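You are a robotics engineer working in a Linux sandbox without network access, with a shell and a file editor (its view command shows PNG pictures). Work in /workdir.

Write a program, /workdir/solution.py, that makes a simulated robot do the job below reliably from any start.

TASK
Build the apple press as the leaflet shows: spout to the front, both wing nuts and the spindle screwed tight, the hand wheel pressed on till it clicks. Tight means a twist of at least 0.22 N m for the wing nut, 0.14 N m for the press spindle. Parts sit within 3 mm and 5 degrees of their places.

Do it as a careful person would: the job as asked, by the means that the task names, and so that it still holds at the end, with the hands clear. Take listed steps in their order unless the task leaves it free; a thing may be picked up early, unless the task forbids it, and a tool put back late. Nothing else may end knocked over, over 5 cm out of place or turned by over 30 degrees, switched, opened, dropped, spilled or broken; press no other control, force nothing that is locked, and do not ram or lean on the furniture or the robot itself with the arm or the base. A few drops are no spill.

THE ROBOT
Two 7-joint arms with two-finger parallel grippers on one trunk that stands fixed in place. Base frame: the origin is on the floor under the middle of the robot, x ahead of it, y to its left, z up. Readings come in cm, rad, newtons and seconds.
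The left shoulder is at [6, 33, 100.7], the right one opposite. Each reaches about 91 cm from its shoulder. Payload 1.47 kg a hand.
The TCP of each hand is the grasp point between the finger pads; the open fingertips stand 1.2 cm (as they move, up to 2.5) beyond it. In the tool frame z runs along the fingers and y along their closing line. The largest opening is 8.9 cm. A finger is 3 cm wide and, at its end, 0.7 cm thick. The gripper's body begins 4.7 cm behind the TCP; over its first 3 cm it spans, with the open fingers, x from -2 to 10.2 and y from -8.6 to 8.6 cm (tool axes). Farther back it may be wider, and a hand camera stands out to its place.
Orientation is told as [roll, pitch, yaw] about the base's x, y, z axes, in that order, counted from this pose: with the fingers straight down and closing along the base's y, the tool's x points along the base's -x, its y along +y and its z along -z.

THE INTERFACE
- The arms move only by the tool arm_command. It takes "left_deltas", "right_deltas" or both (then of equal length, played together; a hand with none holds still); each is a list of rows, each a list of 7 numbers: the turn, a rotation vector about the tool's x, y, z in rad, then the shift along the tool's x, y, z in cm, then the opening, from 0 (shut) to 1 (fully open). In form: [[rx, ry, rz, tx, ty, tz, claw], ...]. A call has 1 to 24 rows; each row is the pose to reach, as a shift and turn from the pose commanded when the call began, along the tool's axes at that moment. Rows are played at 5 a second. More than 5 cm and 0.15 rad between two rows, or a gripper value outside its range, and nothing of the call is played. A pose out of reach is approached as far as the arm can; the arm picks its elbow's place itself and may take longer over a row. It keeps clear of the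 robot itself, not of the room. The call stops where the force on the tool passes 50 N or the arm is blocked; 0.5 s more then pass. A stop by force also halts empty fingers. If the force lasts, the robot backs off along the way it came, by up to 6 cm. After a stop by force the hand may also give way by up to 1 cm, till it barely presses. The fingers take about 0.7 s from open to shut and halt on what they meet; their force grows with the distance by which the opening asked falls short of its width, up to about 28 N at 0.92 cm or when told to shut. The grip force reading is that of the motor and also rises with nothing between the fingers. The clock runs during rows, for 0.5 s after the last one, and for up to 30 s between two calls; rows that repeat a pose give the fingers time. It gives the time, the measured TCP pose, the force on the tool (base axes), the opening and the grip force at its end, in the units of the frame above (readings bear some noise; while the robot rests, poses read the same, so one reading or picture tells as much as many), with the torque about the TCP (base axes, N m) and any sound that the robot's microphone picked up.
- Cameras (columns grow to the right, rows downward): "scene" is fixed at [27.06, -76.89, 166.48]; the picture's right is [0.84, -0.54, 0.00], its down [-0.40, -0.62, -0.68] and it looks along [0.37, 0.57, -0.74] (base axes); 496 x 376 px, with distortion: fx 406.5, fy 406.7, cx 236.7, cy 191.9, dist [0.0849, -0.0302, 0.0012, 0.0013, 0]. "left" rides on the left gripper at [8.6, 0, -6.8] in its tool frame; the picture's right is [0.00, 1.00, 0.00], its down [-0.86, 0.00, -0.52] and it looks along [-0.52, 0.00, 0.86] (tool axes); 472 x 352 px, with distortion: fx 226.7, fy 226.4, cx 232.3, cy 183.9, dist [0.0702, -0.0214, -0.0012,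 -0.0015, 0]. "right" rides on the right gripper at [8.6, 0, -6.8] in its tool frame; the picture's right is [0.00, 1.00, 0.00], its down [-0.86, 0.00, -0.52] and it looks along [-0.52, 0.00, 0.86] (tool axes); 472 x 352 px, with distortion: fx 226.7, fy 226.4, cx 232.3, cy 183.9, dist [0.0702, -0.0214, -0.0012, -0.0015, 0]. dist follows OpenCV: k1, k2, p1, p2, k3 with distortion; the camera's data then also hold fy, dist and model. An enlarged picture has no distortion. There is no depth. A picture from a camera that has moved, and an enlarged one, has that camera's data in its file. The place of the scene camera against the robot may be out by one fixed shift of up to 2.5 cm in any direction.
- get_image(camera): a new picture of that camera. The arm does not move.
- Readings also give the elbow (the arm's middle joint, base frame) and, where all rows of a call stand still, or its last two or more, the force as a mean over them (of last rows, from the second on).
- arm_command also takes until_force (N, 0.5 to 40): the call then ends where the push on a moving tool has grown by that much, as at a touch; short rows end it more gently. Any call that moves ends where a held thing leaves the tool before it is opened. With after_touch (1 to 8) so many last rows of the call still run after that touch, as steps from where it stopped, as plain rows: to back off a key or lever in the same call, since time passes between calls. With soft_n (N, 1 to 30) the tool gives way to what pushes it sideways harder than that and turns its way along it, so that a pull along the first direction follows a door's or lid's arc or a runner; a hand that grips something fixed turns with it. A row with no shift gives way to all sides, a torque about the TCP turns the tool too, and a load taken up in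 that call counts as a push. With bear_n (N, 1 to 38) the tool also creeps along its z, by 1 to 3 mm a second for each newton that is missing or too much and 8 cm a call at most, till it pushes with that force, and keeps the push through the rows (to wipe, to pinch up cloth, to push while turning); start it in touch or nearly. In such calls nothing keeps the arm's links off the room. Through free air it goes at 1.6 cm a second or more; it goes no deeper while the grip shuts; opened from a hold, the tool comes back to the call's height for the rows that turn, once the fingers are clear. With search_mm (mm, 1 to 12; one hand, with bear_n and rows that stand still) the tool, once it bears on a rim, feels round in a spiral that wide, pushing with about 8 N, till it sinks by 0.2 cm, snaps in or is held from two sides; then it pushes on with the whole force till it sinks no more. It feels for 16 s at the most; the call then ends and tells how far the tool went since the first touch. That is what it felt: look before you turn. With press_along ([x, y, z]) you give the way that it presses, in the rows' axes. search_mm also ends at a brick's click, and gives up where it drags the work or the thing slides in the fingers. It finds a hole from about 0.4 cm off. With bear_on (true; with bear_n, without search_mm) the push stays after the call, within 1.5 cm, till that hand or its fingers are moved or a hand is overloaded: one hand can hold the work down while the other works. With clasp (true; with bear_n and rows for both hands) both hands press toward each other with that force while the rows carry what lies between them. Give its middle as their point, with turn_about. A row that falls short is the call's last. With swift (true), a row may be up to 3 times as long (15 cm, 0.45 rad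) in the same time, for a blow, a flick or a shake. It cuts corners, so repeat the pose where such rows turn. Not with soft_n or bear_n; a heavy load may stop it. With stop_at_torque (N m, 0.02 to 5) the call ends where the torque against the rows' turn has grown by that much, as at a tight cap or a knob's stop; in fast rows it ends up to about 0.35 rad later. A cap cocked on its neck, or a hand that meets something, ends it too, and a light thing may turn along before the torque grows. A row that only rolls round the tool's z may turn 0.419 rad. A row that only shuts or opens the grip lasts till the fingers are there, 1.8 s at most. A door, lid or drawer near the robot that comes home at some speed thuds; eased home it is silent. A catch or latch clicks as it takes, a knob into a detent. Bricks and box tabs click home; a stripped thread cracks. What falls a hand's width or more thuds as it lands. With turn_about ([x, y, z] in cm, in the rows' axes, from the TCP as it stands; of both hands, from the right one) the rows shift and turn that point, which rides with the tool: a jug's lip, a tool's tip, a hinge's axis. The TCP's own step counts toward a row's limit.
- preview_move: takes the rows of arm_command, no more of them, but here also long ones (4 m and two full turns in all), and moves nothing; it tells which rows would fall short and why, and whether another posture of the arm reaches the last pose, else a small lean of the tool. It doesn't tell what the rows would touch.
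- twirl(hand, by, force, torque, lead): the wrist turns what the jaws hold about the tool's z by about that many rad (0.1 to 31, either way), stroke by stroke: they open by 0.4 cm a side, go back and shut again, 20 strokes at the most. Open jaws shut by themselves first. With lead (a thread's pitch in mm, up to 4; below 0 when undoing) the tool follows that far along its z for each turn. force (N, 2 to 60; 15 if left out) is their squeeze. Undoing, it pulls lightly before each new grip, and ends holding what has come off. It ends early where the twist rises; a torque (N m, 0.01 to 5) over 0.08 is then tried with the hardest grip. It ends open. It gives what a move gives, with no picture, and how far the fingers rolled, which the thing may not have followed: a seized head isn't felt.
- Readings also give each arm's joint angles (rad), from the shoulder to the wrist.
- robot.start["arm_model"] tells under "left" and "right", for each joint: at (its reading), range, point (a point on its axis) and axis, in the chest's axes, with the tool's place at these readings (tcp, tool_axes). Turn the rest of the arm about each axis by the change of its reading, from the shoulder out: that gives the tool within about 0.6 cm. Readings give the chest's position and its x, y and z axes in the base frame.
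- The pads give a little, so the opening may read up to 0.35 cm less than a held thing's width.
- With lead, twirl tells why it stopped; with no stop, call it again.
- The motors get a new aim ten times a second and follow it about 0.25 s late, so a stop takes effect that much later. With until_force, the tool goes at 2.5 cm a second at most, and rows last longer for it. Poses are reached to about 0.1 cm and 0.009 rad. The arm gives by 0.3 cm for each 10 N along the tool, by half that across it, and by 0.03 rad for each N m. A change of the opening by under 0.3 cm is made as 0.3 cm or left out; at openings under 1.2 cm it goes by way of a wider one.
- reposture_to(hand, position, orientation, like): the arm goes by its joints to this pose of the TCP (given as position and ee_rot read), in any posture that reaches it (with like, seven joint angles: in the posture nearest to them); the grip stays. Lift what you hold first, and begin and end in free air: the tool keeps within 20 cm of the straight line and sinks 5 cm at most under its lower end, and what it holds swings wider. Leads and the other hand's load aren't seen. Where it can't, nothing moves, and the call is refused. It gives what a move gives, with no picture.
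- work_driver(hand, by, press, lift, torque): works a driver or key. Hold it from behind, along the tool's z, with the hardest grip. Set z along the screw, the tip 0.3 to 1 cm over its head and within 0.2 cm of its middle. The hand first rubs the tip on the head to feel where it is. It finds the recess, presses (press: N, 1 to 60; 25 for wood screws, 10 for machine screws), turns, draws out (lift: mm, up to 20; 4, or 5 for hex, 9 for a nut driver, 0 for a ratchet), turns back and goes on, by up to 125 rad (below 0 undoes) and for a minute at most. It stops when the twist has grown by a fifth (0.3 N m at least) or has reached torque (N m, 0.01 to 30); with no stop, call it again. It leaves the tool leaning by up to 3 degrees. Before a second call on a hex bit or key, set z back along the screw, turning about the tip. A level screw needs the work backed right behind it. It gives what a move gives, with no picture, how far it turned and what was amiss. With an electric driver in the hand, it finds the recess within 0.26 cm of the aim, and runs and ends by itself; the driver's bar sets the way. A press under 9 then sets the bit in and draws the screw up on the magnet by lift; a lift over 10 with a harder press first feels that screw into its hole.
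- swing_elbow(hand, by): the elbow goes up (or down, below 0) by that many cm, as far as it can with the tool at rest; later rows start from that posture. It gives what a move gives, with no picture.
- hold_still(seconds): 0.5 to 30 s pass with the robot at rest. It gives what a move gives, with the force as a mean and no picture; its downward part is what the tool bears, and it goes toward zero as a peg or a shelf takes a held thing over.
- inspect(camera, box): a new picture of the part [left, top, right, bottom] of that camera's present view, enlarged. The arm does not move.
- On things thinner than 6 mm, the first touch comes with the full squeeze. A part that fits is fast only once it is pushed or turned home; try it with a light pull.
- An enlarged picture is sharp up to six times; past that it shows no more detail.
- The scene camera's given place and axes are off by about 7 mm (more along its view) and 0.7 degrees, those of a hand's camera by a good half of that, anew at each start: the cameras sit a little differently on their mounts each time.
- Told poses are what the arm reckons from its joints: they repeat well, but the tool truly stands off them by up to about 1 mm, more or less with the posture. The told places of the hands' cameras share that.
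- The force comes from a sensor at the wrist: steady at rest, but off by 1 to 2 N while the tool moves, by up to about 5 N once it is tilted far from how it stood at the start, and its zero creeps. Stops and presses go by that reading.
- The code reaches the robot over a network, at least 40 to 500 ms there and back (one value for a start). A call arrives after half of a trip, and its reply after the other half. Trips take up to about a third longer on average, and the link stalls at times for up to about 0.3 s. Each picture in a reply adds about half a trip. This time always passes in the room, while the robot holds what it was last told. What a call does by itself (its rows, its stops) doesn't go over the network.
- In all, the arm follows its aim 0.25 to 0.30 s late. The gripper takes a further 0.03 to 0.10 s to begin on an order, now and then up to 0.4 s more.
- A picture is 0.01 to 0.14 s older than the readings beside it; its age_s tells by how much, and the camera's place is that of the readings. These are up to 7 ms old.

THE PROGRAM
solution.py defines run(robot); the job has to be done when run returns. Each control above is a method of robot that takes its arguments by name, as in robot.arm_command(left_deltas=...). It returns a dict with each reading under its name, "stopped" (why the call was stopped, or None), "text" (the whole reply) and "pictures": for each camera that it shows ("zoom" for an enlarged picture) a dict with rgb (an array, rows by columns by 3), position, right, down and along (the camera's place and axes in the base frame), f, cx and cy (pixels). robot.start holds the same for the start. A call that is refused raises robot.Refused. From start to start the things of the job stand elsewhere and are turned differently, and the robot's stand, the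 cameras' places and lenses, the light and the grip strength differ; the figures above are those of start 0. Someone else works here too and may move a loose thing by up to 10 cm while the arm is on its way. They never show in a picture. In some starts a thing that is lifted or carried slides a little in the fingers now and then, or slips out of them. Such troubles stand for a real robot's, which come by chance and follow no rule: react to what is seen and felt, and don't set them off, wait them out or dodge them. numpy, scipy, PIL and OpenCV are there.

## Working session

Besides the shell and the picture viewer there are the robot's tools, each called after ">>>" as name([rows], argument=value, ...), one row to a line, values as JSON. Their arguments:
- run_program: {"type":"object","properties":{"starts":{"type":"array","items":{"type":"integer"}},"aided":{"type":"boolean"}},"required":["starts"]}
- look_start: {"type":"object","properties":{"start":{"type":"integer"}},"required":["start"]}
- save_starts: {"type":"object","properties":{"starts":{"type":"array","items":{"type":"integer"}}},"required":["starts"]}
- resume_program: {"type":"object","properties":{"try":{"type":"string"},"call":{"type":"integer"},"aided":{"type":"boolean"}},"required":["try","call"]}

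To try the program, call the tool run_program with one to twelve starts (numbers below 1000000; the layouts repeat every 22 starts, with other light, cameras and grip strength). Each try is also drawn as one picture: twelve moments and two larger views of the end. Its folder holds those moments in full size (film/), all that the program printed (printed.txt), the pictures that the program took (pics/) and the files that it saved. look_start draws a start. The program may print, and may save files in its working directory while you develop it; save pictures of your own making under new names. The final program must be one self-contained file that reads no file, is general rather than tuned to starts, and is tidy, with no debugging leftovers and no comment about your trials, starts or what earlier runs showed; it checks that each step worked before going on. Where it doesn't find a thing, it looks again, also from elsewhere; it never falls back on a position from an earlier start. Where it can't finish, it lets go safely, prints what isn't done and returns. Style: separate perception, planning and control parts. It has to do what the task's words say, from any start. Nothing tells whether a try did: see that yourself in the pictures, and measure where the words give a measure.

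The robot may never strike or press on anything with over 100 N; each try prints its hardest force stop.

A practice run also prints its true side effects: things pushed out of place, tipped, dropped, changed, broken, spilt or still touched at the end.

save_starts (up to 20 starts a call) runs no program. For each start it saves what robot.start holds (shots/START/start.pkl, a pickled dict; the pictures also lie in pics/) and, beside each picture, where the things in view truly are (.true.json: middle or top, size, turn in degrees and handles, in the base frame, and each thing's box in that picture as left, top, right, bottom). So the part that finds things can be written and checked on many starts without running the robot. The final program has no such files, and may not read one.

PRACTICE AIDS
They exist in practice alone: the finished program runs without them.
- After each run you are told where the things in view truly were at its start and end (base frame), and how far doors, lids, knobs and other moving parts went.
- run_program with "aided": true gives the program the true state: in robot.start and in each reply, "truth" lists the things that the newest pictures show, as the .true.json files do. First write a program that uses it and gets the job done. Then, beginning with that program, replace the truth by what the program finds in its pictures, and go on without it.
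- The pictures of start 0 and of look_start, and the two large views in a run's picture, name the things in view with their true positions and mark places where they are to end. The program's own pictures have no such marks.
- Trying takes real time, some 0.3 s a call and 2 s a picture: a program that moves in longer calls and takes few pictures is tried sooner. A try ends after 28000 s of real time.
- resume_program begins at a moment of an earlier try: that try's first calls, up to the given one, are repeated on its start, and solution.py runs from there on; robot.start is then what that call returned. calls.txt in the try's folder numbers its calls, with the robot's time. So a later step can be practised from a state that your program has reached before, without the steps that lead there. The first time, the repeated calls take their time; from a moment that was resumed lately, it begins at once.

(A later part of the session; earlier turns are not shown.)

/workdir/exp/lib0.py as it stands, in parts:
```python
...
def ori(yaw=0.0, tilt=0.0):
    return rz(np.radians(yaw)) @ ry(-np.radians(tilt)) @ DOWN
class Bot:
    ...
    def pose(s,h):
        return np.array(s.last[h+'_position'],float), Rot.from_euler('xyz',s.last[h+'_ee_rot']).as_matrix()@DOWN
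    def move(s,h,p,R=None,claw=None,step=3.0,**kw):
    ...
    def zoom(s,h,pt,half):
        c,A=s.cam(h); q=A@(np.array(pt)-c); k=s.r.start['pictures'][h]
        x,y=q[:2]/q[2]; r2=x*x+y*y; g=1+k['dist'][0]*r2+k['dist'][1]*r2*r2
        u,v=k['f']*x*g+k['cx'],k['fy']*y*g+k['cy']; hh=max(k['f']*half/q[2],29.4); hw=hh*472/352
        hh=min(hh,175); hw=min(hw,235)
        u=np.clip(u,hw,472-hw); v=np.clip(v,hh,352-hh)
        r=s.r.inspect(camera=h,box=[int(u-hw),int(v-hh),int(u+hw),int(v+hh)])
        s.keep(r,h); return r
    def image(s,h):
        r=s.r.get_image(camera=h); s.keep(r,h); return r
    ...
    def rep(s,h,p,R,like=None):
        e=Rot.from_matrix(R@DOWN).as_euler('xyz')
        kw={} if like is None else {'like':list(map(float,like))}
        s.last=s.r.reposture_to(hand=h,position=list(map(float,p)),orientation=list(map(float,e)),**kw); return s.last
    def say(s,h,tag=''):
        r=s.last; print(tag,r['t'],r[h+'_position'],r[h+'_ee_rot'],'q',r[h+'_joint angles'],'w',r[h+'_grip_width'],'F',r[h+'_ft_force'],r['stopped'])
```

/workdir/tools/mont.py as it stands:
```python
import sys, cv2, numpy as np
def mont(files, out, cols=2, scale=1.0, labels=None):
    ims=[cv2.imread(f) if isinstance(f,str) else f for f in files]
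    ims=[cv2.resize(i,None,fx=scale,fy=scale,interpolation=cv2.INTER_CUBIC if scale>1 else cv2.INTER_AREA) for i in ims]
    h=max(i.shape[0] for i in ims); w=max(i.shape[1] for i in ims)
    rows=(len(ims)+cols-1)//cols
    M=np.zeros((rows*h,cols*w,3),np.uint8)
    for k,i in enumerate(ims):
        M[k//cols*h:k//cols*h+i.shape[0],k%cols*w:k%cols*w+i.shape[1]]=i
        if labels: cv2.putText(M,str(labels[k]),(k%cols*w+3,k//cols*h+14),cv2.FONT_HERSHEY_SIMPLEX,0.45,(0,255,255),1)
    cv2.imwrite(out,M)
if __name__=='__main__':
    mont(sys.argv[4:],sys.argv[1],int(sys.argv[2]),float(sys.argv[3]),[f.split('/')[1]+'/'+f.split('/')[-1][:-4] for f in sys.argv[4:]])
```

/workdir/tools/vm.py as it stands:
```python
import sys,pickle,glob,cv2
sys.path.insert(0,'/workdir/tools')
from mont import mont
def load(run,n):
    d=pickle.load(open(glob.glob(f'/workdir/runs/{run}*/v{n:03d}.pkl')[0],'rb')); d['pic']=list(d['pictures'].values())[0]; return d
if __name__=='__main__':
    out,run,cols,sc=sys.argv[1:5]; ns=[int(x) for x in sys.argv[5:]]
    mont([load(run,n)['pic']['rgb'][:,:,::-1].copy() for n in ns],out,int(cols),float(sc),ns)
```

View /workdir/v/a.png

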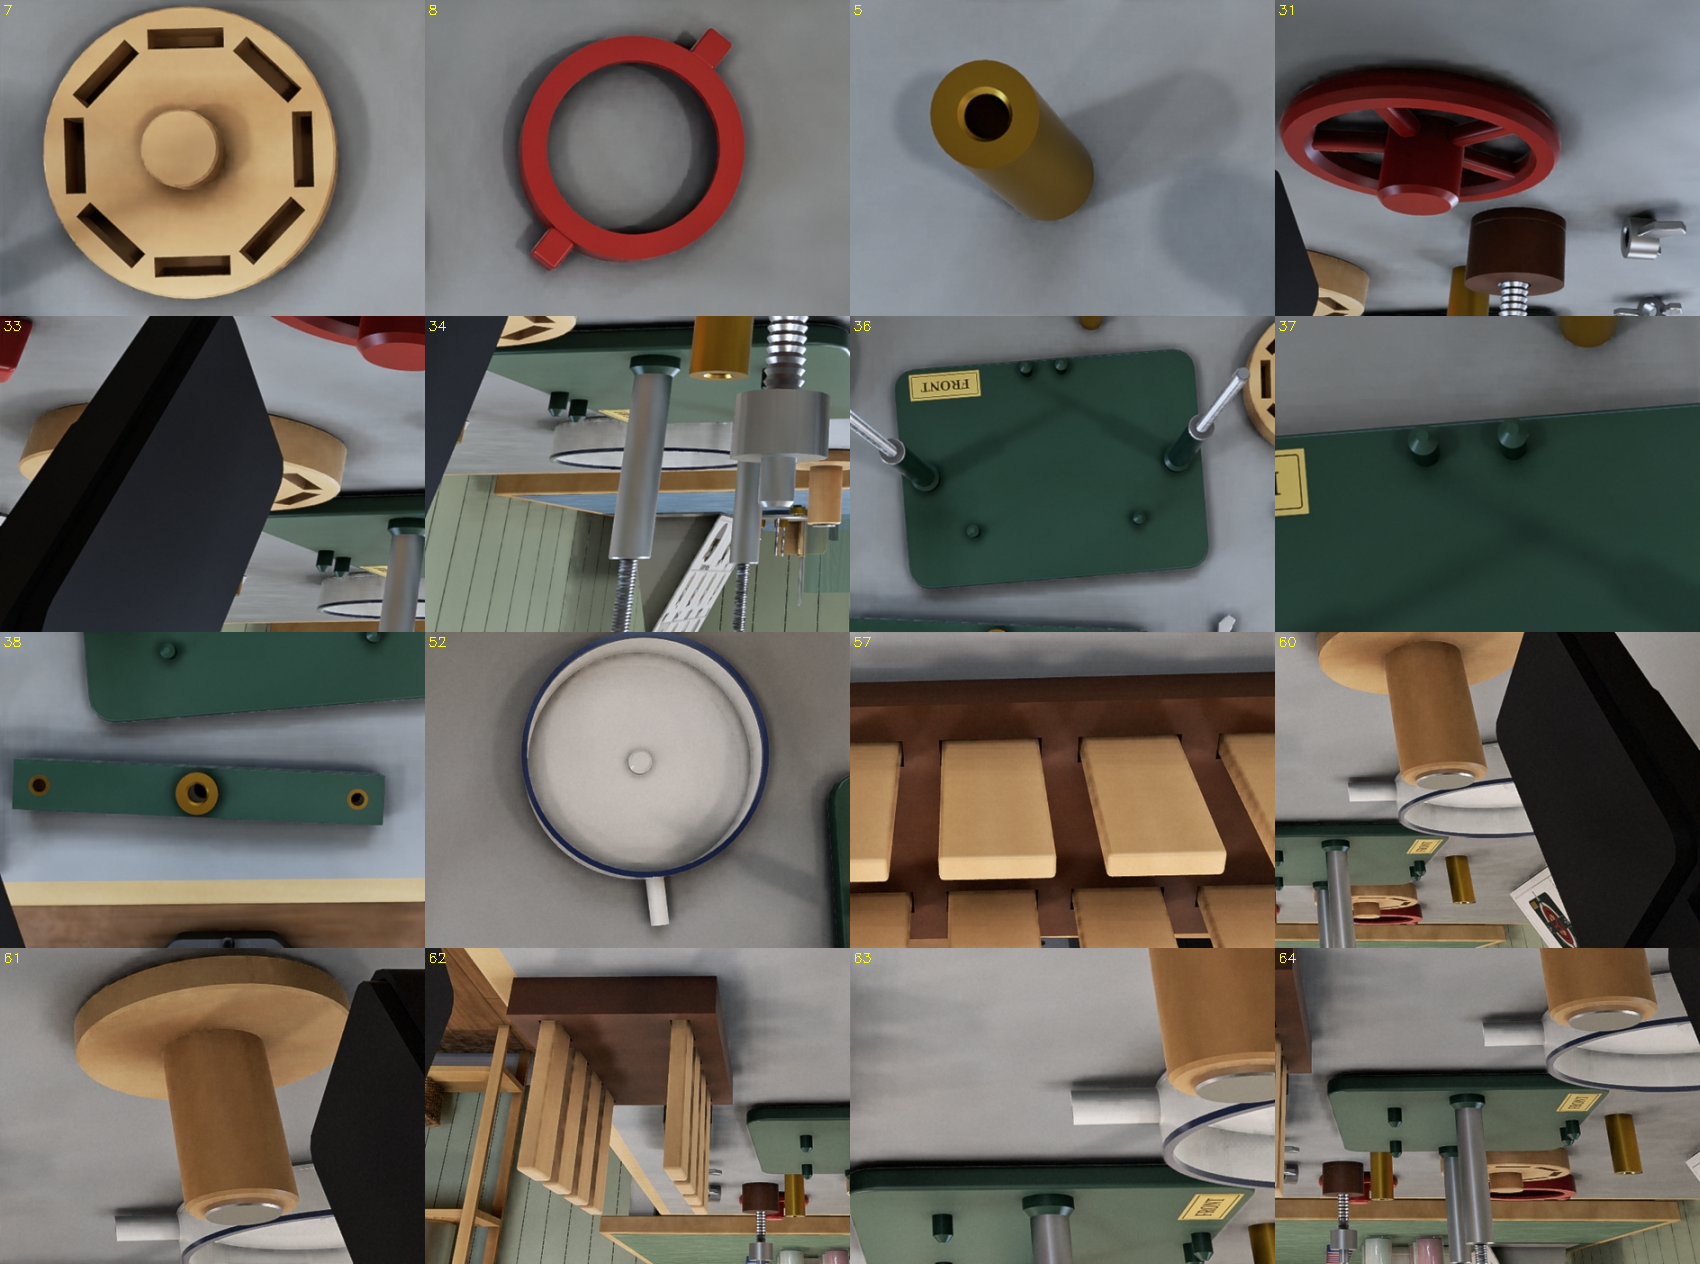

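```bash
cd /workdir
cat > exp/e3.py <<'EOF'
def run(robot):
    b=Bot(robot)
    for h,p in (('right',[50,-35,108]),('left',[50,30,108])):
        q=list(robot.start[h+'_joint angles']); q[6]=0; q[0]=0;q[2]=0;q[4]=0
        r=b.rep(h,p,ori(180,-31.25),q)
    def still(): b.last=robot.hold_still(seconds=0.7)
    h='left'
    for c in (1,0.75,0.5,0.25,0.1,0):
        b.move(h,[62,50,79],ori(270,0),claw=c); still(); b.say(h,b.n); b.image(h)
        b.move(h,[62,50,74.5],step=0.25,until_force=3); still(); b.say(h,'touch'); print(b.last['left_mean force'])
        b.move(h,[62,50,79])
    b.move(h,[62,50,100]); b.move(h,[50,14,108],ori(90,-121.25),claw=1);still(); b.say(h)
    h='right'
    for yaw in (180,90):
        for c in (1,0.5,0.15):
            b.move(h,[50,-15,107],ori(yaw,0),claw=c); still(); b.say(h,b.n); b.zoom('left',[50,-15,118],16); b.zoom('left',[50,-15,110],7)
    T={t['name']:t for t in robot.start['truth']}['apple press base']
    a=np.radians(T['yaw']); c=np.array(T['centre']); post=c+10.8*np.array([np.cos(a),np.sin(a),0]); print(post)
    b.move('left',[45,35,108],ori(180,-31.25))
    R=ori(200,-50)
    b.move(h,[post[0]-5,post[1]-1.8,100],R,claw=0.6)
    b.move(h,[post[0]-5,post[1]-1.8,82],R); b.image(h)
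    b.move(h,[post[0]-1,post[1]-.4,80],R); b.say(h,b.n); b.image(h)
    b.move(h,[post[0]-1,post[1]-.4,80],R,claw=0); still(); b.say(h,b.n); b.image(h)
    for k in range(1,8):
        b.move(h,[post[0]-1-k,post[1]-.4,80],R,step=0.3,until_force=30); b.say(h,'drag'); print(b.last['right_ft_torque'],[(t['centre'],t['yaw'],t['tilt']) for t in b.last['truth'] if 'base' in t['name']])
        if b.last['stopped']: break
    p,_=b.pose(h)
    for k in range(1,4):
        b.move(h,p+[0,0,.4*k],R,step=0.3,until_force=30); b.say(h,'lift'); print(b.last['right_ft_torque'],[(t['centre'],t['yaw'],t['tilt']) for t in b.last['truth'] if 'base' in t['name']])
        if b.last['stopped']: break
    b.move(h,p,R,step=0.3,until_force=30); b.move(h,b.pose(h)[0],claw=0.6); still()
    b.move(h,p+[-6,-2,3]); b.move(h,p+[-6,-2,25]); b.image(h)
EOF
cat exp/lib0.py exp/e3.py > solution.py
```

```text
(no output)
```

>>> run_program(starts=[3], aided=true)

```text
start 3: the program ran to its end; ended at 149 s after 91 calls; force stops 0; side effects: none; picture: runs/006_start3/film.png
truly, at the start (base frame, cm): apple press base middle [72.8, -8.8, 82.9], turned -89.0 degrees; juice pan middle [76.2, 18.9, 75.2], turned -95.0 degrees; basket disc middle [77.3, -31.0, 75.6], turned -85.0 degrees; basket stave middle [53.9, 23.7, 78.3], turned -86.0 degrees; basket stave middle [54.2, 19.1, 78.3], turned -86.0 degrees; basket stave middle [54.5, 14.5, 78.3], turned -86.0 degrees; basket stave middle [54.8, 10.0, 78.3], turned -86.0 degrees; basket stave middle [60.3, 24.1, 78.3], turned -86.0 degrees; basket stave middle [60.6, 19.6, 78.3], turned -86.0 degrees; basket stave middle [60.9, 15.0, 78.3], turned -86.0 degrees; basket stave middle [61.2, 10.4, 78.3], turned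 -86.0 degrees; basket hoop middle [86.4, -58.8, 74.8], turned 149.0 degrees; pressing plate middle [63.8, 35.2, 77.1], turned 3.0 degrees; cross beam middle [53.4, -9.0, 75.6], turned -93.0 degrees; brass spacer middle [52.3, -32.4, 76.0], turned 38.0 degrees; brass spacer middle [71.1, -46.6, 76.0], turned -160.0 degrees
truly, at the end (base frame, cm): apple press base middle [69.4, -8.9, 82.9], turned -104.0 degrees; juice pan middle [76.2, 18.9, 75.2], turned -95.0 degrees; basket disc middle [77.3, -31.0, 75.6], turned -85.0 degrees; basket stave middle [53.9, 23.7, 78.3], turned -86.0 degrees; basket stave middle [54.2, 19.1, 78.3], turned -86.0 degrees; basket stave middle [54.5, 14.5, 78.3], turned -86.0 degrees; basket stave middle [54.8, 10.0, 78.3], turned -86.0 degrees; basket stave middle [60.3, 24.1, 78.3], turned -86.0 degrees; basket stave middle [60.6, 19.6, 78.3], turned -86.0 degrees; basket stave middle [60.9, 15.0, 78.3], turned -86.0 degrees; basket stave middle [61.2, 10.4, 78.3], turned -86.0 degrees; basket hoop middle [86.4, -58.8, 74.8], turned 149.0 degrees; pressing plate middle [63.8, 35.2, 77.1], turned 3.0 degrees; cross beam middle [53.4, -9.0, 75.6], turned -93.0 degrees; brass spacer middle [52.3, -32.4, 76.0], turned 38.0 degrees; brass spacer middle [71.1, -46.6, 76.0], turned -160.0 degrees
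.668, -0.028, 1.044, 1.761, 0.023, 1.395, 1.944] w 4.44 F [-0.1, 0.2, -0.3] None
16 102.6 [49.98, -14.99, 107.01] [-0.002, 0.004, 1.567] q [-0.668, -0.028, 1.044, 1.761, 0.023, 1.395, 1.944] w 1.32 F [0.0, 0.3, 0.0] None
[ 72.98848599 -19.59835511  82.9       ]
19 116.7 [71.83, -20.19, 79.96] [-0.009, 0.89, -2.801] q [-0.016, 0.756, 0.124, 2.012, -0.333, -0.504, 0.059] w 5.32 F [-7.1, -2.9, 0.5] None
20 119.9 [72.16, -20.3, 79.8] [0.007, 0.88, -2.796] q [0.0, 0.757, 0.11, 2.0, -0.319, -0.485, 0.054] w 1.8 F [-5.0, -4.0, -1.6] None
drag 122.4 [71.11, -20.17, 79.79] [0.004, 0.862, -2.791] q [0.0, 0.731, 0.112, 2.039, -0.323, -0.48, 0.056] w 1.8 F [5.3, -4.3, -0.6] None
[-0.08, -0.14, -0.26] [([72.6, -8.8, 82.9], -90.0, 0)]
drag 124.4 [70.04, -19.97, 79.78] [-0.002, 0.854, -2.791] q [0.003, 0.707, 0.112, 2.079, -0.321, -0.489, 0.056] w 1.8 F [0.6, -6.4, -8.8] None
[-0.14, 0.04, -0.23] [([72.1, -8.6, 82.9], -92.0, 0)]
drag 126.4 [68.99, -19.86, 79.81] [0.0, 0.857, -2.798] q [0.031, 0.688, 0.093, 2.124, -0.288, -0.522, 0.047] w 1.8 F [6.8, -3.5, -11.2] None
[-0.09, 0.07, -0.24] [([71.5, -8.5, 82.9], -95.0, 0)]
drag 128.4 [67.86, -19.87, 79.82] [-0.005, 0.871, -2.791] q [0.023, 0.675, 0.096, 2.168, -0.3, -0.565, 0.044] w 1.8 F [5.7, -2.0, -14.4] None
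[-0.18, 0.06, -0.14] [([71.0, -8.5, 82.9], -97.0, 0)]
drag 130.2 [66.88, -19.89, 79.89] [0.005, 0.871, -2.785] q [0.044, 0.654, 0.082, 2.208, -0.274, -0.588, 0.03] w 1.76 F [5.2, -0.8, -14.9] None
[-0.17, 0.13, -0.08] [([70.4, -8.6, 82.9], -99.0, 0)]
drag 132.1 [66.0, -19.93, 79.92] [-0.002, 0.873, -2.793] q [0.045, 0.641, 0.08, 2.243, -0.269, -0.609, 0.03] w 1.76 F [5.4, -0.4, -15.7] None
[-0.16, 0.16, -0.03] [([70.0, -8.7, 82.9], -101.0, 0)]
drag 134.1 [64.96, -19.96, 80.0] [-0.005, 0.872, -2.798] q [0.051, 0.621, 0.079, 2.283, -0.258, -0.632, 0.026] w 1.76 F [5.7, 0.2, -15.8] None
[-0.05, 0.2, -0.06] [([69.4, -8.8, 82.9], -104.0, 0)]
lift 135.7 [64.75, -19.87, 80.48] [0.007, 0.866, -2.784] q [0.059, 0.599, 0.075, 2.293, -0.253, -0.613, 0.023] w 1.76 F [-0.9, 0.8, -21.7] None
[-0.45, 0.35, -0.12] [([69.3, -8.7, 83.2], -104.0, 1)]
lift 137.3 [64.95, -19.93, 80.75] [0.009, 0.869, -2.778] q [0.051, 0.595, 0.079, 2.29, -0.265, -0.609, 0.024] w 1.76 F [-2.3, 1.7, -22.4] None
[-0.61, 0.23, 0.03] [([69.4, -8.7, 83.3], -104.0, 2)]
lift 138.8 [65.0, -19.85, 81.13] [0.0, 0.873, -2.791] q [0.049, 0.586, 0.082, 2.292, -0.262, -0.606, 0.031] w 1.8 F [-0.3, 3.7, -23.3] None
[-0.66, 0.24, 0.07] [([69.5, -8.5, 83.5], -104.0, 3)]
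```

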